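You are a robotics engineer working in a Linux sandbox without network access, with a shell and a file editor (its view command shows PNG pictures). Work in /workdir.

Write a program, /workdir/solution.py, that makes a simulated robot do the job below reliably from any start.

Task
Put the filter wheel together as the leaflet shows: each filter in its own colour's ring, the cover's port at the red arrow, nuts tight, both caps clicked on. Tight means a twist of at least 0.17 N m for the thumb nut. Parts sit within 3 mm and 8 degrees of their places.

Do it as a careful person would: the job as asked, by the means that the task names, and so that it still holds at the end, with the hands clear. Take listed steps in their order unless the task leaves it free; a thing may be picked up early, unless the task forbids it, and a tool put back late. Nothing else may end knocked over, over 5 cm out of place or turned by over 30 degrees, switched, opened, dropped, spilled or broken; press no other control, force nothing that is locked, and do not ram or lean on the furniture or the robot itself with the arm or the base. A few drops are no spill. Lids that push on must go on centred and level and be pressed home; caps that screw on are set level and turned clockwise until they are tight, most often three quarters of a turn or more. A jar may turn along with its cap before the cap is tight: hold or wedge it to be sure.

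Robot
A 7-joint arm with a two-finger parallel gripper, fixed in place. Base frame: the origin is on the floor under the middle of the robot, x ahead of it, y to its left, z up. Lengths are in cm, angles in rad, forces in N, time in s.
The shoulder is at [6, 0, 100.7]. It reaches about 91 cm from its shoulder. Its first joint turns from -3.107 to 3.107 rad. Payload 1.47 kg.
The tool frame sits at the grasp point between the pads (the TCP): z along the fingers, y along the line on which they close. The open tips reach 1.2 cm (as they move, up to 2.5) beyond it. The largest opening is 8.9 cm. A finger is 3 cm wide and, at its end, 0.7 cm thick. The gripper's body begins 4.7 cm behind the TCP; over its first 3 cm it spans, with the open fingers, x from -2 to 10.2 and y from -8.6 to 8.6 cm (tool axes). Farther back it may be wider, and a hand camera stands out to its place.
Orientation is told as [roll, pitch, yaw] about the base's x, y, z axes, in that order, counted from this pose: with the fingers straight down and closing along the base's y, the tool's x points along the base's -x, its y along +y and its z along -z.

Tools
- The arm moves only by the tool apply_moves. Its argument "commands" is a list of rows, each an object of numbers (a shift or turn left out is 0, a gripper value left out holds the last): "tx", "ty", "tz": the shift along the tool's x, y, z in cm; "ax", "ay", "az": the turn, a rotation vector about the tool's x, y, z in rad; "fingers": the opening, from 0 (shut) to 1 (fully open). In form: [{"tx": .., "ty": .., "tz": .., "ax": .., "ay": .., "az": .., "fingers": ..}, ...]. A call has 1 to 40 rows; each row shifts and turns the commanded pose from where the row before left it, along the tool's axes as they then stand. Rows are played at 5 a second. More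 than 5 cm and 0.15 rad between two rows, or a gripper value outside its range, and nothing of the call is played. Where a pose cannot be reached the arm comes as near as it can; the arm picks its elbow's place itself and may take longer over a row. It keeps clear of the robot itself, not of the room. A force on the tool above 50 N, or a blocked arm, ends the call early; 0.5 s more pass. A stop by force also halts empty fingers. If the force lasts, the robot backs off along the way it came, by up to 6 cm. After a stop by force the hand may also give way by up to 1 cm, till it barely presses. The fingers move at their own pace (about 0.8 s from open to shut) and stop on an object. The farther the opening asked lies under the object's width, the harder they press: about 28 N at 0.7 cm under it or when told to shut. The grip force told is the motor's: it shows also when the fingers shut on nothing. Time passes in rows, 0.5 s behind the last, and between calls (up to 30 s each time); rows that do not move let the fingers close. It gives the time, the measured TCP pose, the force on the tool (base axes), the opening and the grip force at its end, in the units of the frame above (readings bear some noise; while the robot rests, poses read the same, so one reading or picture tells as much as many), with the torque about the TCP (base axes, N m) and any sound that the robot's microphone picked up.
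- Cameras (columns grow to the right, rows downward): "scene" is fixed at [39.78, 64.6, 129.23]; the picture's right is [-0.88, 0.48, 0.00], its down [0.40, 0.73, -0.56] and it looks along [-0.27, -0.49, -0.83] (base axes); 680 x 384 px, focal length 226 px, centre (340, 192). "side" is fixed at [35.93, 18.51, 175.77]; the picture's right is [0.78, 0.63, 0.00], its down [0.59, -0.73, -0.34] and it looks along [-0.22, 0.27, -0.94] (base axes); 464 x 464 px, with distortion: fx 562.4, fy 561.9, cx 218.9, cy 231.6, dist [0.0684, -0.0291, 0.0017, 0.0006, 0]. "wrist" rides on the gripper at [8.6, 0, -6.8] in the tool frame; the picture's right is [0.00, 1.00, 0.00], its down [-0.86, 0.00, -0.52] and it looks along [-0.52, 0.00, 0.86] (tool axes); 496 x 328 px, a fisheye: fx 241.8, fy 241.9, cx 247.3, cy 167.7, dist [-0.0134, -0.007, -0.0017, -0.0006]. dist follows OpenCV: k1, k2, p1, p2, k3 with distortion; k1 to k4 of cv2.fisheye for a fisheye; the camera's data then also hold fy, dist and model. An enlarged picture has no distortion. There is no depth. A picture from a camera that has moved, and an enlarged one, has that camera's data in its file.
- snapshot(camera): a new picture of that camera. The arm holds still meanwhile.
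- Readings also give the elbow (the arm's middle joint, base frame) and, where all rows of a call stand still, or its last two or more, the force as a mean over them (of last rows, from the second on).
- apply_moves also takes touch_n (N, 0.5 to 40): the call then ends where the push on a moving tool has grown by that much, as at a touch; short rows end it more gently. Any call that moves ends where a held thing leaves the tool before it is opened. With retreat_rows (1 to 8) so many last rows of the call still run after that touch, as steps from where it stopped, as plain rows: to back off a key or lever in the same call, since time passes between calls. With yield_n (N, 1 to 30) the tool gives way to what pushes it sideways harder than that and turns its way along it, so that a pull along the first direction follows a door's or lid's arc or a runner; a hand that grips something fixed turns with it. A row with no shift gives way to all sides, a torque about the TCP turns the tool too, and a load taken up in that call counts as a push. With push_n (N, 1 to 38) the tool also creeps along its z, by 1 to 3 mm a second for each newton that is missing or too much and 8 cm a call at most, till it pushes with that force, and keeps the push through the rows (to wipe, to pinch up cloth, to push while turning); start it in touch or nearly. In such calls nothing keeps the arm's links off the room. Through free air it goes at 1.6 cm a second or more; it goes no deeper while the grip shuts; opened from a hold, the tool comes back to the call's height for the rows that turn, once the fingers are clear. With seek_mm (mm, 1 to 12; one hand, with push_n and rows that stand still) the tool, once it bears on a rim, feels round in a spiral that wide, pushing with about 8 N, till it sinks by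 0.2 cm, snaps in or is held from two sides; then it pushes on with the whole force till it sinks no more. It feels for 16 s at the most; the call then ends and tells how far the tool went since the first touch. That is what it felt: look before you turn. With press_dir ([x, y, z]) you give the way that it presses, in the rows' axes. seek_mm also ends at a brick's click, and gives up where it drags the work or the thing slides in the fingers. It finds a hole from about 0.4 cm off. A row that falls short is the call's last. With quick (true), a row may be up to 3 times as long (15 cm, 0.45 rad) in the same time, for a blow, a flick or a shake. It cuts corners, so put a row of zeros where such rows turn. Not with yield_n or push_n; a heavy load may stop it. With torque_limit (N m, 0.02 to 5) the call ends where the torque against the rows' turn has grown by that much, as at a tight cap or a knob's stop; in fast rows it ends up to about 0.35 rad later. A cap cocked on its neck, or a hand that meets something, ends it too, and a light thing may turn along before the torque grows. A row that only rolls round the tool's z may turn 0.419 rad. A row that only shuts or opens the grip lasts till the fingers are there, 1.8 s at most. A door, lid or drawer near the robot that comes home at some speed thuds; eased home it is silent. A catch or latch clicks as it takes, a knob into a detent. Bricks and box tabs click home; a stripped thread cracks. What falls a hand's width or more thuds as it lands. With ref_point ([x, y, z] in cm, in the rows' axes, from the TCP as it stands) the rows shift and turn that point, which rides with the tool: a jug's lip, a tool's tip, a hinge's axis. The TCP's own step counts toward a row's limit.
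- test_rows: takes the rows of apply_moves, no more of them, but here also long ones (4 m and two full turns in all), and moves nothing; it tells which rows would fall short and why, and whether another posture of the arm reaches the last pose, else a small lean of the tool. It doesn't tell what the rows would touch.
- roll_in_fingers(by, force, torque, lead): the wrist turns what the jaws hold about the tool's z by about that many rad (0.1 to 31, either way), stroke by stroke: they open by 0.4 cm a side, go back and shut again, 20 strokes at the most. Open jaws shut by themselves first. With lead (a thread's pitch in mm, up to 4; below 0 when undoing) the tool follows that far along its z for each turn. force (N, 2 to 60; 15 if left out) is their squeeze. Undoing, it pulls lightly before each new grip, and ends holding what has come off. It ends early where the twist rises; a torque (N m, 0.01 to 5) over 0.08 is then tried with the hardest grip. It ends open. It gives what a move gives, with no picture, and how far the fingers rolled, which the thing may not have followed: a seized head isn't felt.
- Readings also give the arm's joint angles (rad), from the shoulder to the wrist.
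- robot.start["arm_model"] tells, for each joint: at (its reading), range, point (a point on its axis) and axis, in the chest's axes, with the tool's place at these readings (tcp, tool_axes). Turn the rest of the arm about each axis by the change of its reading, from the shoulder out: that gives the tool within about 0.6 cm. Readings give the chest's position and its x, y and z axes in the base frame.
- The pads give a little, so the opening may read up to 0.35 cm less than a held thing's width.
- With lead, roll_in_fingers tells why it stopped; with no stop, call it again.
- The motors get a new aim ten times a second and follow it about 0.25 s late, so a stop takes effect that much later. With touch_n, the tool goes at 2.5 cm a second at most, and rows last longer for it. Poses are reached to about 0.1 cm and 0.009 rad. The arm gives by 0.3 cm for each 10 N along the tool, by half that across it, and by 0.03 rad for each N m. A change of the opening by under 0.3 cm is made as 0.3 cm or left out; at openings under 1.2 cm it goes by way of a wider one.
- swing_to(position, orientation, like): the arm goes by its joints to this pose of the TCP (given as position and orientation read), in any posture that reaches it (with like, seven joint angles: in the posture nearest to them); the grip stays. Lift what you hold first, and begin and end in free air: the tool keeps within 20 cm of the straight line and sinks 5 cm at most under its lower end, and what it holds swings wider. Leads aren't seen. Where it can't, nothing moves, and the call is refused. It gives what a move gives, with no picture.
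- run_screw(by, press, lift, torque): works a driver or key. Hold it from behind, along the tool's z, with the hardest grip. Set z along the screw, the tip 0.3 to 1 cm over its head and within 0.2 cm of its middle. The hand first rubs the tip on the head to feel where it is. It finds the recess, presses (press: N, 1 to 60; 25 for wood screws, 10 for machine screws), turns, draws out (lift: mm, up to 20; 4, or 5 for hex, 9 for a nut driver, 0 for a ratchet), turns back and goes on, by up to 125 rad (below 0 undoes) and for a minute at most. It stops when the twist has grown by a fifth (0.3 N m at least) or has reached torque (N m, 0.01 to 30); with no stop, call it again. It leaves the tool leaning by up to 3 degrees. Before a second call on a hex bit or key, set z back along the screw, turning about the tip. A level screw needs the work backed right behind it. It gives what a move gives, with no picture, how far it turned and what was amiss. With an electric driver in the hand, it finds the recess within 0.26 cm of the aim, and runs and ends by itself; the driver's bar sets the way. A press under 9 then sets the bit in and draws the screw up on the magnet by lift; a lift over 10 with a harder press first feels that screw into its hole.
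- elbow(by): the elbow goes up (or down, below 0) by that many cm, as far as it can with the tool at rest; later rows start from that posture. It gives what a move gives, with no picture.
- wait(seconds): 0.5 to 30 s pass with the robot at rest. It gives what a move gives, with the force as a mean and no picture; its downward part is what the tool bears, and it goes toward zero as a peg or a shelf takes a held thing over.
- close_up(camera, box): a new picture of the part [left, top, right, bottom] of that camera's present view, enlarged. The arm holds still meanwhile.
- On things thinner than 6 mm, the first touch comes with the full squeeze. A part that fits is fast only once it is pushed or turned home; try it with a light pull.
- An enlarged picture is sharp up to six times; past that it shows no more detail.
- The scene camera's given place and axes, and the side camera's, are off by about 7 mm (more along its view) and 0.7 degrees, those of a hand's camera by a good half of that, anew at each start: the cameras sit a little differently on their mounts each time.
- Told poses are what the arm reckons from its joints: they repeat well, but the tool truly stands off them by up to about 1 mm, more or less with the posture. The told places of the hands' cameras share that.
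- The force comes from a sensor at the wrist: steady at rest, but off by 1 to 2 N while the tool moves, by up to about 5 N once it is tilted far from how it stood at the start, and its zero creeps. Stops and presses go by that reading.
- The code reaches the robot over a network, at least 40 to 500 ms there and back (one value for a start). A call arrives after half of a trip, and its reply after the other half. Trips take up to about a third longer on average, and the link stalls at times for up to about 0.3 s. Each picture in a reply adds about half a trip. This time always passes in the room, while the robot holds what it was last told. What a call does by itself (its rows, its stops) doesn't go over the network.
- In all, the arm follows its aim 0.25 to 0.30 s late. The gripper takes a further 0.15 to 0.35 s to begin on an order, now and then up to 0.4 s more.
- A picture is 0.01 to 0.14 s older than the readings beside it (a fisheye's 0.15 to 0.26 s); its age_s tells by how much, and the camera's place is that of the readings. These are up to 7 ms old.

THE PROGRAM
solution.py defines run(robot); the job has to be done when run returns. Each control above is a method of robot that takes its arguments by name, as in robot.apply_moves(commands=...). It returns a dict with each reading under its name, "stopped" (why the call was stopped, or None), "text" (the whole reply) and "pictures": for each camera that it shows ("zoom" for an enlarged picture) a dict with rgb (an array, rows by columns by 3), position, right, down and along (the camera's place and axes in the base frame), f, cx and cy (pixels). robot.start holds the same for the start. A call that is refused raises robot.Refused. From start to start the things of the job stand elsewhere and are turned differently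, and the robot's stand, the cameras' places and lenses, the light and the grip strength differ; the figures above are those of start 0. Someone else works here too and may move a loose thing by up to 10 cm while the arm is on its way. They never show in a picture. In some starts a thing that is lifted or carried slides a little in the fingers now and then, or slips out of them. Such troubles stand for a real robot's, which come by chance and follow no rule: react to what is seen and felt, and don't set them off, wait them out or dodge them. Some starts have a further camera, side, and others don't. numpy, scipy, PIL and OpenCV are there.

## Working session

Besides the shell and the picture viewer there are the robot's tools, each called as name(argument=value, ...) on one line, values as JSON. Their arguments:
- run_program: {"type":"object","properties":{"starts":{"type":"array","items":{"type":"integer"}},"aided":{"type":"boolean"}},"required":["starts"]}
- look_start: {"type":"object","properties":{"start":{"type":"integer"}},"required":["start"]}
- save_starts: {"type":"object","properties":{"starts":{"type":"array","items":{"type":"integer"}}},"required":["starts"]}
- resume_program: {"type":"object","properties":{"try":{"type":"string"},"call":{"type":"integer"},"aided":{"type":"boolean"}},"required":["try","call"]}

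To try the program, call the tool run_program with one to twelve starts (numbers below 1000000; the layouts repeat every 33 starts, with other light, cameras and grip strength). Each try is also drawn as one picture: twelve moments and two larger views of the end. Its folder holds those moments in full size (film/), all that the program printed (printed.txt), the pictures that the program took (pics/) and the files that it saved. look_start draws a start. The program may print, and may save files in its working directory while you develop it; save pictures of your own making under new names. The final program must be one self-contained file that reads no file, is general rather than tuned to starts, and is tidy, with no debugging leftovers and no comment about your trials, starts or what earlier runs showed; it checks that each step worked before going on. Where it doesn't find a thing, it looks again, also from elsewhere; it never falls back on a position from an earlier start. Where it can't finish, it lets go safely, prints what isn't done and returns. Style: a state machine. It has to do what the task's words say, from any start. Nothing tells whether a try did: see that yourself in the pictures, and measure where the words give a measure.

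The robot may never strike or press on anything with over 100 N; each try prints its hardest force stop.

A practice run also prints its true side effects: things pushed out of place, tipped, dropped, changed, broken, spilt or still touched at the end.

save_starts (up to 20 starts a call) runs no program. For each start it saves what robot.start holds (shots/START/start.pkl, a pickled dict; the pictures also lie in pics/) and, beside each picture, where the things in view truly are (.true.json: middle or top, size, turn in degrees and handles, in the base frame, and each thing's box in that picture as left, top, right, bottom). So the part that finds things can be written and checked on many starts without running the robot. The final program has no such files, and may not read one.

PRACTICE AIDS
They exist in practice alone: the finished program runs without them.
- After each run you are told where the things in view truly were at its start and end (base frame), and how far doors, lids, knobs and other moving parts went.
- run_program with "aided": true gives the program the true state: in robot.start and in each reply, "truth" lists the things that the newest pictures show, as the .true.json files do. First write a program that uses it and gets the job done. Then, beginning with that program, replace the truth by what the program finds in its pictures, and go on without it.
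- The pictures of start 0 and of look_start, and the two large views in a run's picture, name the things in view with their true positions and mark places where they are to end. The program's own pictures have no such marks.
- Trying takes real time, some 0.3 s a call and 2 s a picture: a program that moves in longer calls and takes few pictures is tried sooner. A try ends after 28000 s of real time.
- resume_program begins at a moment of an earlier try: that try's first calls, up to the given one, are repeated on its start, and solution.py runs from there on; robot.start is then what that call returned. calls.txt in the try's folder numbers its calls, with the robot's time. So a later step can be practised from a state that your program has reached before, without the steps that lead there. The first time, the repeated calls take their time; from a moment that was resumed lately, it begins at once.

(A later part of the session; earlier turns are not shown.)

```bash
cd /workdir; ls; wc -l src/*.py; cat w/tail.py; cat w/tr.py; cat w/rl.py; cat w/dev.sh; cat w/ed.py
```

```text
__pycache__
main.py
pics
runs
shots
solution.py
src
start0
w
  218 src/10_geometry.py
  149 src/20_parts.py
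  313 src/30_vision.py
  185 src/40_arm.py
  321 src/50_bench.py
  579 src/60_job.py
 1765 total


# ======================= DEV HARNESS (not part of the final program) =======================
import pickle, time, os, sys, traceback
np.set_printoptions(precision=2, suppress=True, linewidth=200)
_STD=('time_s','position','orientation','wrist_force','torque','grip_width','grasp_force','joint angles','elbow','chest position','chest axes','mean force','stops so far')
_CONST={n:globals()[n] for n in ('BASE','DISC','COVER','FILTER','SHAFT_CAP','NUT','DUST_CAP','LEAFLET')}
_TR=[None]
def say(*a):
    if _TR[0]: print(*a,file=_TR[0],flush=True)
def _strip(r):
    if isinstance(r,dict) and r.get('pictures'):
        r=dict(r); r['pictures']={k:{**{a:b for a,b in p.items() if a!='rgb'},'shape':p['rgb'].shape} for k,p in r['pictures'].items()}
    return r
class Logged:
    def __init__(s,robot,n=0):
        s._r=robot; s.start=robot.start; s.Refused=robot.Refused; s.n=n; s.f=open('log.pkl','wb'); s.truth=None
        pickle.dump((n,'start',{},_strip(robot.start)),s.f); s.real=0
    def __getattr__(s,name):
        def call(**kw):
            t=time.time()
            try: r=getattr(s._r,name)(**kw)
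            except s.Refused as e:
                say(f'  #{s.n} {name} REFUSED {e}'); pickle.dump((s.n,name,kw,str(e)),s.f); raise
            s.n+=1; pickle.dump((s.n,name,kw,_strip(r)),s.f); s.f.flush(); s.real+=time.time()-t
            if r.get('truth'): s.truth=r['truth']
            o={k:v for k,v in kw.items() if k not in('commands','like','camera')}
            if 'position' in r and name not in('snapshot','close_up'):
                ex=[l[:110] for l in r['text'].split('\n') if l.split(':')[0] not in _STD and not l.startswith('joints allow')]
                say(f"  #{s.n} {name}[{len(kw.get('commands',[]))}] {o if name!='swing_to' and o else ''} t={r['time_s']} p={r['position']} o={r['orientation']} F={r.get('mean force',r['wrist_force'])} w={r['grip_width']}/{r['grasp_force']} j={np.array(r['joint angles'])} {ex or ''} ({time.time()-t:.0f}s)")
            else: say(f"  #{s.n} {name} {o} {r['text'][:160] if name=='test_rows' and 'would fall short' in r else ''} ({time.time()-t:.0f}s)")
            return r
        return call
class _P(pickle.Pickler):
    def persistent_id(s,o):
        if isinstance(o,Logged): return 'robot'
        if isinstance(o,np.ndarray) and o.dtype==np.uint8 and o.ndim==3: return ('img',o.shape)
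        for n,c in _CONST.items():
            if o is c: return n
    def reducer_override(s,o):
        if isinstance(o,type) and globals().get(o.__name__) is o: return (eval,(f"__import__('builtins')._DEV['{o.__name__}']",))
        return NotImplemented
def _load(path,robot):
    import builtins; builtins._DEV=globals()
    class U(pickle.Unpickler):
        def persistent_load(s,n): return robot if n=='robot' else np.zeros(n[1],np.uint8) if isinstance(n,tuple) else _CONST[n]
    return U(open(path,'rb')).load()
def _name(shape):
    return next((n for n,c in _CONST.items() if getattr(c,'shape',c) is shape),'shape')
_depth=[0]; _R=[None]
def draw(v,items,im=None):
    im=v.lens['rgb'].copy() if im is None else im
    for shape,pose in items:
        P=pose(shape.edges(pose.inv(v.camera.p))[:,0])
        if len(P):
            P=P[v.sees(P)]
            for u in v.pixels(P): cv2.circle(im,(int(u[0]*16),int(u[1]*16)),16,(255,0,255),-1,cv2.LINE_AA,4)
    return im
def _traced(f):
    def g(views,shape,*a,**k):
        _depth[0]+=1
        try: r=f(views,shape,*a,**k)
        finally: _depth[0]-=1
        if not _depth[0] and _R[0] is not None:
            who=sys._getframe(1).f_code.co_name
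            if who=='fit_part': who=sys._getframe(2).f_code.co_name
            if who=='<dictcomp>': who='identify'
            if who not in('<listcomp>','<genexpr>','calibrate_on_part') and not(who=='identify' and r.support<.62): say(f"      {who} {_name(shape)} s={r.support:.2f} n={r.count} p={r.pose.p} yaw={np.degrees(r.pose.yaw):.1f} tilt={r.pose.tilt:.3f}")
        return r
    return g
fit=_traced(fit); best_fit=_traced(best_fit)
_faw=fit_any_way_up
def fit_any_way_up(views,kind,middle):
    r=_faw(views,kind,middle); say(f'      any_way[{len(views)}] {kind.name} from {middle} s={r.support:.2f} n={r.count} mid={r.pose(kind.middle)} tilt={r.pose.tilt:.2f}'); return r
def _hook(cls,name):
    f=getattr(cls,name)
    def g(job,*a,**k):
        if sys._getframe(1).f_code.co_name=='run':
            R=job.robot; os.makedirs('states',exist_ok=True)
            with open(f'states/{R.n:04d}_{name}.pkl','wb') as o: _P(o).dump((name,job.__dict__))
            say(f"== {name.upper()} @{R.n} [{job.steps[0].name if job.steps else ''}] real {time.time()-_T0:.0f}s (calls {R.real:.0f}s)"+(f" hold={job.hold.p} {turn_of(job.hold.R@FINGERS_DOWN)}" if getattr(job,'hold',None) is not None else ''))
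            try: return f(job,*a,**k)
            except Trouble as e: say('!! TROUBLE',e); raise
        return f(job,*a,**k)
    setattr(cls,name,g)
for _s in State:
    if hasattr(Job,_s.name.lower()): _hook(Job,_s.name.lower())
_T0=time.time()
def run(robot):
    import glob
    _TR[0]=open('trace.txt','w'); R=_R[0]=Logged(robot,RESUME[1] if RESUME else 0)
    try:
        if RESUME:
            name,d=_load(sorted(glob.glob(f'/workdir/runs/{RESUME[0]}/states/{RESUME[1]:04d}_{RESUME[2] if len(RESUME)>2 else ""}*'))[0],R)
            job=Job.__new__(Job); job.__dict__.update(d); job.state=State[name.upper()]
        else: job=Job(R)
        job.run()
    except Exception: say(traceback.format_exc()); raise
    finally: say(f'END real {time.time()-_T0:.0f}s calls {R.n}')
import sys,re
# usage: tr.py run from to [maxlen] [-j]
run,a,b=sys.argv[1],int(sys.argv[2]),int(sys.argv[3]); n=0
for l in open(f'/workdir/runs/{run}/trace.txt'):
    m=re.match(r'  #(\d+)',l)
    if m: n=int(m.group(1))
    if a<=n<=b:
        l=l.rstrip()
        if '-j' not in sys.argv: l=re.sub(r' j=\[[^\]]*\]','',l)
        if 'genexpr' in l or 'test_rows {}  (' in l or ('close_up' in l and '-p' not in sys.argv) or 'calibrate_on_part' in l or ('identify' in l and float(re.search(r's=([\d.]+)',l).group(1))<0.68): continue
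        l=re.sub(r'stopped in row (\d+): the force on the tool changed.*',r'TOUCH@\1',l); l=re.sub(r' real .*?\)','',l)
        l=re.sub(r' \(\d+s\)$','',l).replace('apply_moves','mv').replace("'",'').replace(', ',',').replace('  ',' ')
        l=re.sub(r'o=\[-?0.00?\d?,-?0.00?\d?,','o=[',l); l=re.sub(r'\{box:.*?\}','',l)
        print(l[:230])
"""load a dev run: calls, views, states"""
import sys,pickle,glob,os,json; sys.path[:0]=['/workdir','/workdir/w']
import numpy as np, cv2
exec(open('/workdir/main.py').read()); exec(open('/workdir/w/tail.py').read()); RESUME=None
from mont import mont
def calls(run):
    f=open(f'/workdir/runs/{run}/log.pkl','rb'); L={}
    while True:
        try: n,name,kw,r=pickle.load(f)
        except (EOFError,pickle.UnpicklingError): return L
        if not isinstance(r,str): L[n]=(name,kw,r)
import functools
@functools.lru_cache(None)
def picmap(run):
    ns=[n for n,(name,kw,r) in calls(run).items() if name in('snapshot','close_up')]
    fs=sorted((f for f in glob.glob(f'/workdir/runs/{run}/pics/*_[zw]*.png') if int(os.path.basename(f).split('_')[0])>0),key=lambda f:int(os.path.basename(f).split('_')[0]))
    if len(fs)!=len(ns): print('pic count',len(fs),len(ns))
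    return dict(zip(ns[::-1],fs[::-1]))
def picfile(run,n): return picmap(run)[n]
def with_rgb(run,n,r):
    if r.get('pictures'):
        r=dict(r); r['pictures']={k:dict(p) for k,p in r['pictures'].items()}
        for k,p in r['pictures'].items():
            fs=[picfile(run,n)] if n in picmap(run) else glob.glob(f'/workdir/runs/{run}/pics/000_{k}.png')
            p['rgb']=cv2.imread(fs[0])[...,::-1].copy() if fs else np.zeros(p['shape'],np.uint8)
    return r
class Replay:
    class Refused(Exception): pass
    def __init__(s,run,n):
        s.run,s.L,s.n=run,calls(run),n; s.start=with_rgb(run,0,s.L[min(s.L)][2])
    def __getattr__(s,name):
        def call(**kw):
            s.n+=1; was,_,r=s.L[s.n]
            assert was==name,(s.n,was,name)
            return with_rgb(s.run,s.n,r)
        return call
def job_at(run,n,name=''):
    """the job as it was at the last state that began at or before call n"""
    fs=[f for f in glob.glob(f'/workdir/runs/{run}/states/*_{name}*.pkl') if int(os.path.basename(f)[:4])<=n]
    f=max(fs,key=lambda f:(int(os.path.basename(f)[:4]),os.path.getmtime(f)))
    R=Replay(run,int(os.path.basename(f)[:4])); nm,d=_load(f,R)
    job=Job.__new__(Job); job.__dict__.update(d); job.began=nm; return job
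def view_at(job,n):
    R=job.robot; name,kw,r=R.L[n]; r=with_rgb(R.run,n,r)
    job.arm.reading=next(R.L[k][2] for k in range(n-1,-1,-1) if k in R.L and 'position' in R.L[k][2] and R.L[k][0] not in('snapshot','close_up','test_rows'))
    v=job.camera._view(r['pictures']['wrist' if name=='snapshot' else 'zoom']); v.truth=r.get('truth'); return v
def sheet(ims,cols=3,w=420,out='/workdir/w/a.png'):
    ims=[cv2.resize(i,(w,int(w*i.shape[0]/i.shape[1])),interpolation=cv2.INTER_AREA) for i in ims]
    rows=[]
    for k in range(0,len(ims),cols):
        r=ims[k:k+cols]; h=max(i.shape[0] for i in r)
        rows.append(np.hstack([np.pad(i,((0,h-i.shape[0]),(0,0),(0,0))) for i in r]+[np.zeros((h,w,3),np.uint8)]*(cols-len(r))))
    cv2.imwrite(out,np.vstack(rows)[...,::-1])
def pics(run,ns,**k):
    ims=[]
    for n in ns:
        im=cv2.imread(picfile(run,n))[...,::-1].copy()
        cv2.putText(im,str(n),(5,int(im.shape[1]/14)),0,im.shape[1]/450,(255,255,0),2); ims.append(im)
    sheet(ims,**k)
#!/bin/sh
# usage: w/dev.sh ["('018_start0',123)"]
cd /workdir; cat src/*.py > main.py; { cat main.py w/tail.py; echo "RESUME=${1:-None}"; } > solution.py; cp solution.py w/devmain.py; python3 -c "import solution"
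def sub(f,a,b,n=1):
    f=[x for x in __import__('glob').glob(f'/workdir/src/{f}*')][0]
    s=open(f).read(); assert s.count(a)==n,(f,a,s.count(a)); open(f,'w').write(s.replace(a,b))
def method(f,name,new):
    """replace a def (method or function) up to the next def/comment/class at the same or lower indent"""
    import re
    f=[x for x in __import__('glob').glob(f'/workdir/src/{f}*')][0]
    L=open(f).read().split('\n'); idx=[i for i,l in enumerate(L) if re.match(rf'\s*def {name}\(',l)]; assert len(idx)==1,(name,idx)
    i=idx[0]; ind=len(L[i])-len(L[i].lstrip()); j=i+1
    while j<len(L) and (not L[j].strip() or len(L[j])-len(L[j].lstrip())>ind): j+=1
    while not L[j-1].strip(): j-=1
    L[i:j]=new.strip('\n').split('\n') if new.strip() else []
    if not new.strip(): del L[i]
    open(f,'w').write('\n'.join(L))
```

```bash
cd /workdir; cat src/10_geometry.py src/20_parts.py
```

```text
import copy
import enum
import itertools

import cv2
import numpy as np
from scipy.optimize import linear_sum_assignment
from scipy.spatial.transform import Rotation

UP = np.array([0.0, 0.0, 1.0])
FINGERS_DOWN = np.diag([-1.0, 1.0, -1.0])


# ------------------------------------------------------------------ geometry

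def turn(vector):
    return cv2.Rodrigues(np.asarray(vector, float))[0]


def turn_of(matrix):
    return Rotation.from_matrix(matrix).as_rotvec()


def unit(v):
    return v / np.maximum(np.linalg.norm(v, axis=-1, keepdims=True), 1e-12)


def wrap(angle):
    return (angle + np.pi) % (2 * np.pi) - np.pi


def heading(angle):
    return np.stack([np.cos(angle), np.sin(angle), np.zeros_like(angle, float)], -1)


class Pose:
    """A place p and a turn R; `a @ b` chains poses and `a(points)` carries points out of a's frame."""

    def __init__(self, p=(0, 0, 0), R=None):
        self.p = np.array(p, float)
        self.R = np.eye(3) if R is None else np.array(R, float)

    def __call__(self, points):
        return np.asarray(points, float) @ self.R.T + self.p

    def __matmul__(self, other):
        return Pose(self(other.p), self.R @ other.R)

    @property
    def inv(self):
        return Pose(-self.p @ self.R, self.R.T)

    @property
    def yaw(self):
        return np.arctan2(self.R[1, 0], self.R[0, 0])

    @property
    def tilt(self):
        return np.arccos(np.clip(self.R[2, 2], -1, 1))

    def shifted(self, by):
        return Pose(self.p + by, self.R)

    def raised(self, by):
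        return self.shifted(by * UP)

    def at_height(self, z):
        return self.raised(z - self.p[2])


def upright(p, yaw=0.0):
    return Pose(p, turn(yaw * UP))


def hand_down(p, yaw, lean=0.0):
    """The tool at p with its fingers down. The camera stands out towards yaw + pi; a lean raises it and points them that way."""
    return Pose(p, turn(yaw * UP) @ FINGERS_DOWN @ turn([0, lean, 0]))


def hand_yaw(tool):
    return np.arctan2(-tool.R[0, 1], tool.R[1, 1])


class Cylinder:
    """An upright solid in a part's frame."""

    def __init__(self, radius, low, high, x=0.0, y=0.0):
        self.radius, self.low, self.high, self.xy = radius, low, high, np.array([x, y])

    def distance(self, points):
        side = np.linalg.norm(points[..., :2] - self.xy, axis=-1) - self.radius
        ends = np.maximum(self.low - points[..., 2], points[..., 2] - self.high)
        return np.where(np.minimum(side, ends) > 0, np.hypot(side, ends), np.maximum(side, ends))

    def hides(self, points, eye, margin):
        ray, start = eye - points, points[:, :2] - self.xy
        a, b = (np.array([[self.low - margin], [self.high + margin]]) - points[:, 2]) / (ray[:, 2] + 1e-9)
        first, last = np.clip(np.minimum(a, b), 0, 1), np.clip(np.maximum(a, b), 0, 1)
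        nearest = np.clip(-(start * ray[:, :2]).sum(1) / ((ray[:, :2] ** 2).sum(1) + 1e-9), first, last)
        return (last > first) & (np.linalg.norm(start + nearest[:, None] * ray[:, :2], axis=1) < self.radius + margin)

    def outline(self):
        ring = self.radius * heading(np.linspace(0, 2 * np.pi, 24, endpoint=False))
        return np.concatenate([ring + [*self.xy, z] for z in (self.low, self.high)])


class Box:
    """A solid with its faces square to its frame's axes."""

    def __init__(self, corner, opposite):
        self.low, self.high = np.minimum(corner, opposite), np.maximum(corner, opposite)

    def distance(self, points):
        out = np.maximum(self.low - points, points - self.high)
        return np.linalg.norm(np.maximum(out, 0), axis=-1) + np.minimum(out.max(-1), 0)

    def hides(self, points, eye, margin):
        ray = eye - points + 1e-9
        a, b = (self.low - margin - points) / ray, (self.high + margin - points) / ray
        return np.maximum(np.minimum(a, b).max(1), 0) < np.minimum(np.maximum(a, b).min(1), 1)

    def outline(self):
        steps = [np.linspace(a, b, n) for a, b, n in zip(self.low, self.high, (5, 5, 3))]
        return np.array(list(itertools.product(*steps)))


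class Placed:
    """A solid at a pose."""

    def __init__(self, solid, pose):
        self.solid, self.pose = solid, pose

    def distance(self, points):
        return self.solid.distance(self.pose.inv(points))

    def hides(self, points, eye, margin):
        return self.solid.hides(self.pose.inv(points), self.pose.inv(eye), margin)

    def outline(self):
        return self.pose(self.solid.outline())


class Shape:
    """A part as the edges that a camera sees of it, and as solids that hide things or stand in the way.

    An edge point is a row of four vectors: its place, its tangent, the step to the other edge of its chamfer
    (the light decides which of the two shows), and for the foot of a wall the direction from which it is seen.
    """

    def __init__(self, *solids):
        self.solids, self.walls, self.rows = list(solids), [], np.zeros((0, 4, 3))

    @staticmethod
    def _rows(points, tangents, chamfer=0.0, outward=0.0):
        return np.stack(np.broadcast_arrays(points, tangents, chamfer, outward), 1)

    def rim(self, radius, z, x=0.0, y=0.0, foot=False, count=None, chamfer=(0.0, 0.0)):
        """A level circle; its chamfer goes so far outwards and upwards."""
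        count = count or int(np.clip(36 * radius, 16, 120))
        out = heading((np.arange(count) + 0.3) * 2 * np.pi / count)
        rows = self._rows(radius * out + [x, y, z], np.cross(UP, out), chamfer[0] * out + chamfer[1] * UP, out * foot)
        self.rows = np.concatenate([self.rows, rows])
        return self

    def line(self, a, b, count=20):
        a, b = np.array(a, float), np.array(b, float)
        points = a + np.linspace(0, 1, count + 2)[1:-1, None] * (b - a)
        self.rows = np.concatenate([self.rows, self._rows(points, unit(b - a))])
        return self

    def wall(self, radius, low, high, x=0.0, y=0.0, count=8):
        """The two outlines of an upright cylinder."""
        self.walls.append((radius, np.linspace(low, high, count + 2)[1:-1], np.array([x, y, 0.0])))
        return self

    def __add__(self, other):
        both = Shape(*self.solids, *other.solids)
        both.walls, both.rows = self.walls + other.walls, np.concatenate([self.rows, other.rows])
        return both

    def at(self, pose):
        """The shape moved to an upright pose."""
        moved = Shape(*(Placed(solid, pose) for solid in self.solids))
        moved.walls = [(radius, heights, pose(foot)) for radius, heights, foot in self.walls]
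        moved.rows = self.rows @ pose.R.T + np.outer((1, 0, 0, 0), pose.p)
        return moved

    @property
    def points(self):
        return self.rows[:, 0]

    def edges(self, eye):
        """The rows of the edge points seen from `eye` (in the part's frame)."""
        outward, below = self.rows[:, 3], eye[2] < self.points[:, 2]
        rows = [self.rows[~outward.any(1) | below | ((unit(eye - self.points) * outward).sum(1) > 0.08)]]
        for radius, heights, foot in self.walls:
            to_eye = eye - foot
            away = np.hypot(*to_eye[:2])
            if away > radius + 0.2 * abs(to_eye[2]):
                for side in (-1, 1):
                    angle = np.arctan2(to_eye[1], to_eye[0]) + side * np.arccos(radius / away)
                    rows.append(self._rows(foot + radius * heading(angle) + heights[:, None] * UP, UP))
        rows = np.concatenate(rows)
        return rows[~self.hides(rows[:, 0], eye, -0.03)]

    def hides(self, points, eye, margin):
        hidden = np.zeros(len(points), bool)
        for solid in self.solids:
            hidden |= solid.hides(points, eye, margin)
        return hidden

    def distance(self, points):
        return np.min([solid.distance(points) for solid in self.solids], axis=0)

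    def outline(self):
        return np.concatenate([solid.outline() for solid in self.solids])


class Tent:
    """The standing leaflet: two leaves that lean together over its x axis."""

    HALF_WIDTH, HALF_DEPTH, HEIGHT = 21.0, 9.65, 26.5

    def distance(self, points):
        slope = unit(np.array([self.HEIGHT, self.HALF_DEPTH]))
        leaf = (np.abs(points[..., 1]) - self.HALF_DEPTH) * slope[0] + points[..., 2] * slope[1]
        leaf, end = np.maximum(leaf, points[..., 2] - self.HEIGHT), np.abs(points[..., 0]) - self.HALF_WIDTH
        return np.where(np.minimum(leaf, end) > 0, np.hypot(leaf, end), np.maximum(leaf, end))

    def hides(self, points, eye, margin):
        return (self.distance(points + np.linspace(0, 1, 12)[:, None, None] * (eye - points)) < margin).any(0)


# --------------------------------------------------------------------- parts
# Every part's frame has its origin in the middle of the face that it rests on.

BASE_TOP, PLATE_TOP, SHAFT_TOP, POST_TOP, STUD_TOP = 4.0, 4.4, 7.3, 7.9, 9.3
POST_X, PIN_RADIUS, RING_RADIUS = 8.5, 2.1, 4.5
DISC_TOP, HUB_TOP, POCKET_FLOOR = 0.74, 1.96, 0.22
COVER_TOP, PORT_TOP = 4.4, 6.2
PORT = np.array([0.0, -RING_RADIUS, 0.0])
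SIXTHS = np.arange(6) * np.pi / 3
RING_ANGLES = SIXTHS + np.pi / 6  # counted from the disc's pin hole


def stud_shape(x):
    return (Shape(Cylinder(0.3, POST_TOP, STUD_TOP - 0.1, x)).rim(0.2, STUD_TOP, x)
            .wall(0.3, STUD_TOP - 0.85, STUD_TOP - 0.1, x))


def shaft_shape():
    return (Shape(Cylinder(0.5, PLATE_TOP, SHAFT_TOP - 0.15)).rim(0.36, SHAFT_TOP, count=24)
            .rim(0.5, SHAFT_TOP - 0.14, count=24).wall(0.5, SHAFT_TOP - 0.85, SHAFT_TOP - 0.15))


def base_shape():
    shape = Shape(Box((-10, -8, 0), (10, 8, BASE_TOP - 0.25)))
    corners = [(10, 8), (-10, 8), (-10, -8), (10, -8)]
    for a, b in zip(corners, corners[1:] + corners[:1]):
        shape.line((*a, BASE_TOP - 0.2), (*b, BASE_TOP - 0.2), 30)
    shape.rim(2.48, PLATE_TOP, count=60).rim(1.5, BASE_TOP + 0.1, *PORT[:2])
    for x in (-POST_X, POST_X):
        post = Shape(Cylinder(0.7, BASE_TOP, POST_TOP, x)).rim(0.7, POST_TOP, x).wall(0.7, BASE_TOP, POST_TOP, x)
        shape = shape + post + stud_shape(x)
    return shape + shaft_shape().wall(0.5, PLATE_TOP, SHAFT_TOP - 0.9)


def disc_shape():
    shape = Shape(Cylinder(6.6, 0, DISC_TOP), Cylinder(1.2, DISC_TOP, HUB_TOP))
    for x, y, _ in RING_RADIUS * heading(RING_ANGLES):
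        shape.rim(1.96, DISC_TOP, x, y, count=40).rim(1.495, DISC_TOP, x, y, count=32)
    shape.rim(0.487, DISC_TOP, PIN_RADIUS).rim(0.28, DISC_TOP, PIN_RADIUS)
    return shape.rim(1.2, HUB_TOP).rim(0.535, HUB_TOP).rim(6.6, DISC_TOP, count=60)


def port_shape():
    x, y, top = *PORT[:2], PORT_TOP - 0.06
    shape = Shape(Cylinder(1.8, COVER_TOP, top, x, y)).rim(1.795, top, x, y, chamfer=(-0.06, 0.06))
    shape.rim(1.25, top, x, y, count=24, chamfer=(0.06, 0.06))
    return shape.rim(1.8, COVER_TOP + 0.02, x, y, foot=True).wall(1.8, COVER_TOP, top, x, y)


def cover_shape():
    shape = Shape(Cylinder(7.25, 0, COVER_TOP), Box((-9.7, -1.17, COVER_TOP - 0.4), (9.7, 1.17, COVER_TOP)))
    for side in (-1, 1):
        shape.rim(0.385, COVER_TOP, side * POST_X, count=24)
        ear = [(side * x, y, COVER_TOP) for x, y in ((7.3, -1.17), (9.7, -1.17), (9.7, 1.17), (7.3, 1.17))]
        for a, b in zip(ear, ear[1:]):
            shape.line(a, b, 8)
    return shape.rim(7.245, COVER_TOP) + port_shape()


def round_shape(radius, foot, top, chamfer, bore=None):
    shape = Shape(Cylinder(radius, foot, top - chamfer)).rim(radius, foot, foot=True, count=48).wall(radius, foot, top)
    shape.rim(radius, top - chamfer, count=48, chamfer=(-chamfer, chamfer))
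    return shape.rim(bore, top - chamfer, count=40, chamfer=(chamfer, chamfer)) if bore else shape


def nut_shape():
    collar = Shape(Cylinder(0.74, 0.05, 0.4)).rim(0.69, 0, foot=True, count=32, chamfer=(0.05, 0.05)).rim(0.41, 0, count=32)
    return round_shape(1.19, 0.4, 1.4, 0, 0.33) + collar


def leaflet_shape():
    shape, (x, y, z) = Shape(Tent()), (Tent.HALF_WIDTH, Tent.HALF_DEPTH, Tent.HEIGHT)
    return shape.line((-x, -y, 0), (x, -y, 0), 40).line((-x, -y, 0), (-x, 0, z)).line((x, -y, 0), (x, 0, z))


def tip_depth(opening):
    """How far the fingertips reach beyond the TCP; the fingers ride on a 5.5 cm parallelogram."""
    return np.sqrt(5.5 ** 2 - (opening / 2 - 0.894) ** 2) - 3.004


def finger_edges(opening):
    """The fingers' outlines as the hand's camera sees them, in the tool's frame."""
    half, tip, shape = opening / 2, tip_depth(opening), Shape()
    for side in (-1, 1):
        pad = [(x, side * half, tip - z) for x, z in ((1.1, 0.244), (-1.1, 0.244), (-1.4, 0.5), (-1.4, 3.0))]
        shape.line(pad[0], pad[1], 16).line(pad[2], pad[3], 16)
        shape.line((1.405, side * (half + 0.25), tip - 0.1), (1.405, side * (half + 0.6), tip - 0.1), 8)
        shoulder = [(1.156, side * (half + y), tip - z) for y, z in ((0.85, 1.544), (1.15, 1.544), (1.244, 1.7), (1.244, 2.7))]
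        shape.line(shoulder[0], shoulder[1], 8).line(shoulder[2], shoulder[3], 10)
    return shape


def hand_shape(opening):
    """The fingers as solids, in the tool's frame."""
    half, tip, solids = opening / 2, tip_depth(opening), []
    for side in (-1, 1):
        solids += [Box((-1.5, side * half, tip - 1.7), (1.5, side * (half + 0.7), tip)),
                   Box((-1.5, side * half, tip - 3.8), (1.5, side * (half + 1.3), tip - 1.6)),
                   Box((-1.9, side * half, -8), (1.9, side * (half + 3.2), tip - 3.7))]
    return Shape(*solids)


def hand_outline(opening):
    reach = max(6.0, opening / 2 + 4.2)
    body = [Box((-2, -reach, -10), (2, reach, -4.7)), Box((-4, -6, -19), (4, 6, -7.7)),
            Box((4, -2.5, -11), (11, 2.5, -4.7)), Cylinder(5.0, -30, -19)]
    return Shape(*hand_shape(opening).solids, *body).outline()


class Kind:
    """A sort of part: its shape, and the upright cylinder (width, middle) that the fingers take, down to `tips`."""

    def __init__(self, name, shape, width=0.0, tips=0.0, middle=(0, 0, 0), is_round=False):
        self.name, self.shape, self.width, self.is_round = name, shape, width, is_round
        self.grip = np.array(middle) + tips * UP
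        self.outline = shape.outline()
        self.radius = np.linalg.norm(self.outline[:, :2], axis=1).max()
        self.height = self.outline[:, 2].max()
        self.core = np.linspace(*np.sort(shape.solids[0].outline()[:, 2])[[0, -1]], 11)[:, None] * UP
        self.middle = self.core.mean(0)


BASE = Kind("base", base_shape())
DISC = Kind("filter disc", disc_shape(), 2.4, DISC_TOP + 0.15)
COVER = Kind("cover", cover_shape(), 3.6, COVER_TOP + 0.2, PORT)
FILTER = Kind("filter", round_shape(1.398, 0, 1.4, 0.05, 1.15).rim(1.15, 0), 2.8, 0.45, is_round=True)
SHAFT_CAP = Kind("shaft cap", round_shape(1.0, 0, 1.2, 0.1).rim(0.52, 0, count=32), 2.0, 0.2, is_round=True)
NUT = Kind("thumb nut", nut_shape(), 2.4, 0.25, is_round=True)
DUST_CAP = Kind("dust cap", round_shape(2.118, 0, 1.2, 0.1).rim(1.82, 0, count=48), 4.24, 0.2, is_round=True)
LEAFLET = leaflet_shape()
KIT = {BASE: 1, DISC: 1, COVER: 1, FILTER: 6, SHAFT_CAP: 1, NUT: 2, DUST_CAP: 1}
SMALL = [kind for kind in KIT if kind.is_round]
```

```bash
cd /workdir; cat src/30_vision.py
```

```text
# -------------------------------------------------------------------- vision

SHARED_ERROR = 0.25  # neighbouring edge points err alike, so each counts only this much
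EDGE_BIAS = 0.008  # cm; light and blur make a part look so much larger or smaller, and so nearer or farther


def camera_pose(picture):
    u, _, vt = np.linalg.svd(np.array([picture["right"], picture["down"], picture["along"]], float).T)
    return Pose(picture["position"], u @ vt)


def to_pixels(lens, rays):
    """Directions in a camera's frame as pixels, for a pinhole or a fisheye."""
    off_axis = np.maximum(np.hypot(rays[..., 0], rays[..., 1]), 1e-9)
    if lens.get("model") == "fisheye":
        angle = np.arctan2(off_axis, rays[..., 2])
        spread = angle * np.polyval([*lens["dist"][::-1], 1], np.minimum(angle, 1.5) ** 2) / off_axis
    else:
        spread = 1 / np.maximum(rays[..., 2], 1e-3)
    return rays[..., :2] * spread[..., None] * [lens["f"], lens.get("fy", lens["f"])] + [lens["cx"], lens["cy"]]


def to_rays(lens, pixels):
    flat = (pixels - [lens["cx"], lens["cy"]]) / [lens["f"], lens.get("fy", lens["f"])]
    if lens.get("model") != "fisheye":
        return unit(np.c_[flat, np.ones(len(flat))])
    angle = bent = np.linalg.norm(flat, axis=1)
    for _ in range(4):
        angle = bent / np.polyval([*lens["dist"][::-1], 1], angle ** 2)
    return np.c_[unit(flat) * np.sin(angle)[:, None], np.cos(angle)]


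class View:
    """A picture of the hand's camera, the tool's pose at that moment, and what is known to block the sight."""

    def __init__(self, picture, tool, mount, blockers):
        self.lens, self.tool, self.mount, self.blockers = picture, tool, mount, blockers
        self.image = cv2.GaussianBlur(picture["rgb"].astype(np.float32), (0, 0), 1.0)
        self.size = np.array(self.image.shape[1::-1])

    @property
    def camera(self):
        return self.tool @ self.mount

    def behind(self, blockers):
        """The same view, with more things in the way."""
        view = copy.copy(self)
        view.blockers = self.blockers + list(blockers)
        return view

    def pixels(self, points):
        return to_pixels(self.lens, self.camera.inv(points))

    def sees(self, points):
        pixels = self.pixels(points)
        seen = ((pixels > 3) & (pixels < self.size - 4)).all(1) & (unit(self.camera.inv(points))[:, 2] > 0.55)
        for shape, pose in self.blockers:
            seen &= ~shape.hides(pose.inv(points), pose.inv(self.camera.p), 0.05)
        return seen

    def sample(self, pixels):
        grid = pixels.astype(np.float32)
        return cv2.remap(self.image, grid[..., 0], grid[..., 1], cv2.INTER_CUBIC, borderMode=cv2.BORDER_REPLICATE)

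    def colours(self, points):
        """The colours of those points that are in sight."""
        points = points[self.sees(points)]
        return self.sample(self.pixels(points[None]))[0] if len(points) else np.zeros((0, 3))

    def match(self, shape, pose, reach):
        """Seeks the shape's edges within `reach` cm of where `pose` puts them.

        Gives the points that were matched (part's frame), for each the normal of the plane through the camera
        and the edge found (camera's frame), their weights, and how many points were in sight.
        """
        rows = shape.edges(pose.inv(self.camera.p))
        own, tangents, chamfers, _ = rows[self.sees(pose(rows[:, 0]))].transpose(1, 0, 2)
        if len(own) < 3:
            return np.zeros((0, 3)), np.zeros((0, 3)), np.zeros(0), 0
        pixels = self.pixels(pose(own))
        along = unit(self.pixels(pose(own + 0.01 * tangents)) - pixels)
        across = along[:, ::-1] * [-1, 1]
        grain = np.median(np.linalg.norm(pose(own) - self.camera.p, axis=1)) / self.lens["f"]
        span = int(np.clip(reach / grain, 3, 40))
        steps = np.arange(-span - 1.5, span + 1.6, 0.5)
        lines = pixels[:, None] + steps[:, None] * across[:, None]
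        profile = sum(self.sample(lines + side * along[:, None]) for side in (-2, 0, 2)) / 3
        slope = np.linalg.norm(profile[:, 4:] - profile[:, :-4], axis=2) / 2
        before, here, after, steps = slope[:, :-2], slope[:, 1:-1], slope[:, 2:], steps[3:-3]
        merit = np.sqrt(here) * np.exp(-0.5 * (steps / (0.8 * span)) ** 2) * ((here >= before) & (here > after))
        best = np.arange(len(own)), merit.argmax(1)
        shift = 0.25 * (before[best] - after[best]) / np.minimum(before[best] - 2 * here[best] + after[best], -1e-6)
        found = pixels + (steps[best[1]] + np.clip(shift, -0.5, 0.5))[:, None] * across
        normals = unit(np.cross(to_rays(self.lens, found), to_rays(self.lens, found + along)))
        off = [np.abs(self.misses(points, normals, pose)[0]) for points in (own, own + chamfers)]
        own = own + chamfers * (off[1] < off[0])[:, None]
        good = (merit[best] > 0) & (here[best] > 1.2)
        weights = here[best] ** 2 / (here[best] ** 2 + 6) / np.hypot(0.008, 0.3 * grain) ** 2
        return own[good], normals[good], weights[good], len(own)

    def misses(self, own, normals, pose):
        """How far each matched point lies off its edge (cm), and the direction in which that is measured."""
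        normals = normals @ self.camera.R.T
        return ((pose(own) - self.camera.p) * normals).sum(1), normals

    def plan(self, centre, span, grain):
        """The picture laid onto the level plane through `centre`, `span` cm each way, and where that is in sight."""
        steps = np.arange(-round(span / grain), round(span / grain) + 1) * grain
        points = centre + np.stack([*np.meshgrid(steps, steps), np.zeros((len(steps),) * 2)], -1)
        shrink = grain * self.lens["f"] / np.linalg.norm(centre - self.camera.p)
        image = cv2.GaussianBlur(self.image, (0, 0), 0.5 * shrink) if shrink > 2 else self.image
        pixels = self.pixels(points).astype(np.float32)
        flat = cv2.remap(image, pixels[..., 0], pixels[..., 1], cv2.INTER_LINEAR, borderMode=cv2.BORDER_REPLICATE)
        coarse = points[::2, ::2]
        seen = self.sees(coarse.reshape(-1, 3)).reshape(coarse.shape[:2]).repeat(2, 0).repeat(2, 1)
        return flat, seen[:len(steps), :len(steps)]

    def edge_plan(self, centre, span, grain):
        """The plan's edge directions as two maps: the cosine and the sine of the doubled angle."""
        flat, seen = self.plan(centre, span, grain)
        dx, dy = (cv2.Sobel(flat, cv2.CV_32F, *order, scale=1 / 8) for order in ((1, 0), (0, 1)))
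        xx, yy, xy = (dx * dx).sum(2), (dy * dy).sum(2), (dx * dy).sum(2)
        gain = seen / (xx + yy + (0.04 * flat.mean(2) + 1) ** 2)
        return np.dstack([(yy - xx) * gain, -2 * xy * gain]).astype(np.float32)


class Fit:
    """A fitted pose with its `count` edge points in sight, of which those that were matched lie off by `misses`.

    `support` is the share of them that the pictures bear out; `score` also weighs how closely they do.
    """

    def __init__(self, pose, misses, count):
        self.pose, self.count = pose, count
        self.support = np.sum(np.abs(misses) < 1) / max(count, 20)
        self.score = np.sum(np.exp(-2 * np.square(misses))) / max(count, 20)


def fit(views, shape, pose, slack, reaches=(0.3, 0.2, 0.12, 0.07, 0.05), prior=None, frame=np.eye(3)):
    """Moves a shape onto the edges in the views.

    `slack` tells how far it may stray from `prior` (or the first pose): three shifts and three turns in `frame`.
    """
    prior = prior or pose
    axes = np.kron(np.eye(2), frame)
    stiffness = axes @ np.diag(1 / np.square(np.maximum(slack, 1e-5))) @ axes.T
    for reach in reaches:
        matches = [(view, *view.match(shape, pose, reach)) for view in views]
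        for _ in range(4):
            normal = stiffness.copy()
            push = stiffness @ np.r_[prior.p - pose.p, turn_of(prior.R @ pose.R.T)]
            for view, own, normals, weights, _ in matches:
                miss, direction = view.misses(own, normals, pose)
                weights = SHARED_ERROR * weights / (1 + miss ** 2 / ((0.25 * reach) ** 2 + 1 / weights))
                slopes = np.c_[direction, np.cross(own @ pose.R.T, direction)]
                weighted = slopes.T * weights
                if len(own) > 1:
                    swell = (direction * ((own - own.mean(0)) @ pose.R.T)).sum(1) * EDGE_BIAS / np.linalg.norm(own.std(0))
                    weighted -= np.outer(weighted @ swell, weights * swell) / (1 + weights @ swell ** 2)
                normal += weighted @ slopes
                push -= weighted @ miss
            step = np.linalg.solve(normal, push)
            pose = Pose(pose.p + step[:3], turn(step[3:]) @ pose.R)
    misses, count = [], 0
    for view in views:
        own, normals, _, seen = view.match(shape, pose, 0.15)
        grain = np.linalg.norm(pose.p - view.camera.p) / view.lens["f"]
        misses.extend(view.misses(own, normals, pose)[0] / max(0.035, 0.9 * grain))
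        count += seen
    return Fit(pose, misses, count)


def best_fit(views, shape, starts, slack, **options):
    return max((fit(views, shape, start, slack, **options) for start in starts), key=lambda result: result.score)


def fit_any_way_up(views, kind, middle):
    """Fits a small part round about `middle`, whether it stands, lies or leans; more edges borne out count for more."""
    def merit(result):
        return result.score * result.count ** 0.5

    twelfths, rise = heading(np.r_[SIXTHS, RING_ANGLES]), 0.5 * (len(views) > 1)
    tips = [0 * UP, np.pi * twelfths[0], *np.pi / 2 * twelfths, *0.4 * twelfths[:6], *0.8 * twelfths[6:]]
    rough = [fit(views, kind.shape, Pose(middle + shift, turn(tip)) @ Pose(-kind.middle), (0.5, 0.5, rise, 0, 0, 0.2), (0.35, 0.2, 0.12))
             for tip in tips for shift in (0 * UP, *0.4 * heading(np.arange(4) * np.pi / 2))]
    return max((fit(views, kind.shape, result.pose, [0.3] * 3 + [0.1] * 3, (0.15, 0.1, 0.07, 0.05))
                for result in sorted(rough, key=merit)[-12:]), key=merit)


def peaks(scores, centre, grain, most):
    """The best places in a stack of score maps around `centre`, as (score, place, index of the map)."""
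    best, which = np.max(scores, 0), np.argmax(scores, 0)
    found = []
    for _ in range(most):
        row, column = np.unravel_index(best.argmax(), best.shape)
        offset = np.array([column - best.shape[1] // 2, row - best.shape[0] // 2, 0]) * grain
        found.append((float(best[row, column]), centre + offset, which[row, column]))
        cv2.circle(best, (int(column), int(row)), int(1.8 / grain), -9.0, -1)
    return found


def locate(view, shapes, centre, span, grain, most=1):
    """Searches `span` cm around `centre` for the level edges of any of the shapes; gives peaks."""
    edges = [shape.rows[~shape.rows[:, 3].any(1), :2] for shape in shapes]
    half = int(max(np.abs(rows[:, 0, :2]).max() for rows in edges) / grain) + 2
    heights = np.concatenate(edges)[:, 0, 2]
    bands = [np.round(rows[:, 0, 2] - heights.min()) for rows in edges]
    plans = {band: view.edge_plan(centre + heights[np.concatenate(bands) == band].mean() * UP, span + half * grain, grain)
             for band in np.unique(np.concatenate(bands))}
    scores = []
    for rows, levels in zip(edges, bands):
        column, row = (np.round(rows[:, 0, :2] / grain).astype(int) + half).T
        angles = 2 * np.arctan2(rows[:, 1, 1], rows[:, 1, 0])
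        scores.append(0)
        for band in np.unique(levels):
            stencil = np.zeros((2 * half + 1, 2 * half + 1, 2), np.float32)
            np.add.at(stencil, (row, column), heading(angles)[:, :2] * (levels == band)[:, None] / len(rows))
            scores[-1] += cv2.matchTemplate(plans[band], stencil, cv2.TM_CCORR)
    return peaks(scores, centre, grain, most)


def tint(colours):
    """Colours without their brightness: the direction tells the hue and the length the saturation."""
    red, green, blue = np.moveaxis(np.asarray(colours, float), -1, 0)
    return np.stack([red - (green + blue) / 2, 0.87 * (green - blue)], -1) / (np.max(colours, -1)[..., None] + 8)


def own_tint(colours):
    """The tint of a painted face, taken from the spots that glare has washed out least."""
    tints = tint(colours)
    strength = np.linalg.norm(tints, axis=1)
    return np.median(tints[strength >= np.median(strength)], axis=0)


def locate_colour(view, colour, radius, centre, span, most):
    """Searches `span` cm around `centre` for spots of that tint and radius which stand out; gives peaks."""
    grain = 0.2
    flat, seen = view.plan(centre, span, grain)
    around = cv2.medianBlur(flat.astype(np.uint8), 2 * int(2.5 * radius / grain) + 1)
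    stands_out = np.minimum(np.linalg.norm(flat - around, axis=2) / (0.4 * around.mean(2) + 5), 1)
    alike = seen * stands_out * np.exp(-np.sum((tint(flat) - colour) ** 2, 2) / 0.1)
    spot, surround = (cv2.GaussianBlur(alike, (0, 0), size * radius / grain) for size in (0.6, 1.6))
    return peaks([spot - surround], centre, grain, most)


def locate_leaflet(views, centre, bench_tint, paper_tint):
    """Seeks the leaflet's foot: bare bench before it and beside its ends, paper behind it. Gives (score, pose)."""
    grain, half, span = 0.5, 54, 55
    bare = []
    for view in views:
        flat, seen = view.plan(centre, span + half * grain, grain)
        to_paper, to_bench = (np.linalg.norm(tint(flat) - other, axis=2) for other in (paper_tint, bench_tint))
        bare.append(np.where(seen, np.clip(2 * (to_paper - to_bench) / np.linalg.norm(paper_tint - bench_tint), -1, 1), -9))
    bare = np.max(bare, 0)
    bare = np.where(bare < -1, 0, bare).astype(np.float32)
    steps = np.arange(-half, half + 1) * grain
    cells, yaws, scores = np.stack([*np.meshgrid(steps, steps), np.zeros((len(steps),) * 2)], -1), np.radians(np.arange(0, 360, 2)), []
    for yaw in yaws:
        x, y, _ = np.moveaxis(upright((0, 0, 0), -yaw)(cells), -1, 0)
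        beyond = np.abs(x) - Tent.HALF_WIDTH
        zones = (beyond < 0) & (y < 0) & (y > -3), (beyond < 0) & (y > 0) & (y < 3), (beyond > 0) & (beyond < 3) & (np.abs(y - 1) < 1)
        stencil = sum(sign * zone / zone.sum() for sign, zone in zip((1, -1, 0.6), zones))
        scores.append(cv2.matchTemplate(bare, stencil.astype(np.float32), cv2.TM_CCORR))
    score, place, index = peaks(scores, centre, grain, 1)[0]
    return score, upright(place, yaws[index]) @ Pose((0, Tent.HALF_DEPTH, 0))


def calibrate_on_fingers(view, opening):
    """Shifts the camera's mount (in place) so that the fingers stand where the view shows them."""
    view.blockers, mount = [], view.mount
    starts = [view.tool @ Pose(mount.R @ shift) for shift in itertools.product((-0.5, 0, 0.5), (-0.5, 0, 0.5), (-1, 0, 1))]
    best = best_fit([view], finger_edges(opening), starts, (0.8, 0.8, 0.8, 0, 0, 0), reaches=(0.4, 0.25, 0.12, 0.05), prior=view.tool)
    if best.support > 0.7:
        mount.p = mount.p - view.tool.inv(best.pose.p)
    return best.support > 0.7


def calibrate_on_part(views, shape, pose):
    """Corrects the camera's mount (in place) from views of one resting part; gives the part's fit.

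    The wrist turns between the views, which shows its axis. The fingertips' height is kept as it was found before.
    """
    mount = views[0].mount
    first, tips = Pose(mount.p, mount.R), 1.5 * UP
    fits = [fit([view], shape, pose, (1, 1, 1, 0.02, 0.02, 0.1), (0.5, 0.35, 0.2, 0.1)) for view in views]
    views, poses = ([item for item, result in zip(items, fits) if result.support > 0.6]
                    for items in (views, [result.pose for result in fits]))
    slack = np.r_[50, 50, 50, 0.004, 0.004, 5, 0.05, 0.05, 0.002, [0.01] * 3]
    arm_error = np.diag(1 / np.square([0.01] * 3 + [0.0004] * 3))
    for reach in (0.1, 0.07, 0.05):
        matches = [view.match(shape, start, reach) for view, start in zip(views, poses)]
        for _ in range(4):
            change = mount @ first.inv
            normal = np.diag(1 / slack ** 2)
            push = normal @ np.r_[0, 0, 0, np.cross(pose.R[:, 2], UP), tips - change(tips), -turn_of(change.R)]
            for view, start, (own, normals, weights, _) in zip(views, poses, matches):
                weights = weights / (1 + view.misses(own, normals, start)[0] ** 2 * weights) * SHARED_ERROR
                miss, direction = view.misses(own, normals, pose)
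                camera = np.c_[direction @ view.tool.R, np.cross(pose(own) - view.tool(tips), direction) @ view.tool.R]
                slopes = np.c_[direction, np.cross(own @ pose.R.T, direction), -camera]
                weighted = camera.T * weights
                shared = np.diag(weights) - weighted.T @ np.linalg.solve(weighted @ camera + arm_error, weighted)
                normal += slopes.T @ shared @ slopes
                push -= slopes.T @ shared @ miss
            step = np.linalg.solve(normal, push)
            pose = Pose(pose.p + step[:3], turn(step[3:6]) @ pose.R)
            before = [view.camera for view in views]
            mount.p, mount.R = tips + step[6:9] + turn(step[9:]) @ (mount.p - tips), turn(step[9:]) @ mount.R
            poses = [view.camera @ old.inv @ start for view, old, start in zip(views, before, poses)]
        poses = [fit([view], shape, start, (1, 1, 1, 0.05, 0.05, 0.05), (reach,)).pose for view, start in zip(views, poses)]
    return fit(views, shape, pose, (1, 1, 1, 0.004, 0.004, 0.1), (0.07,))
```

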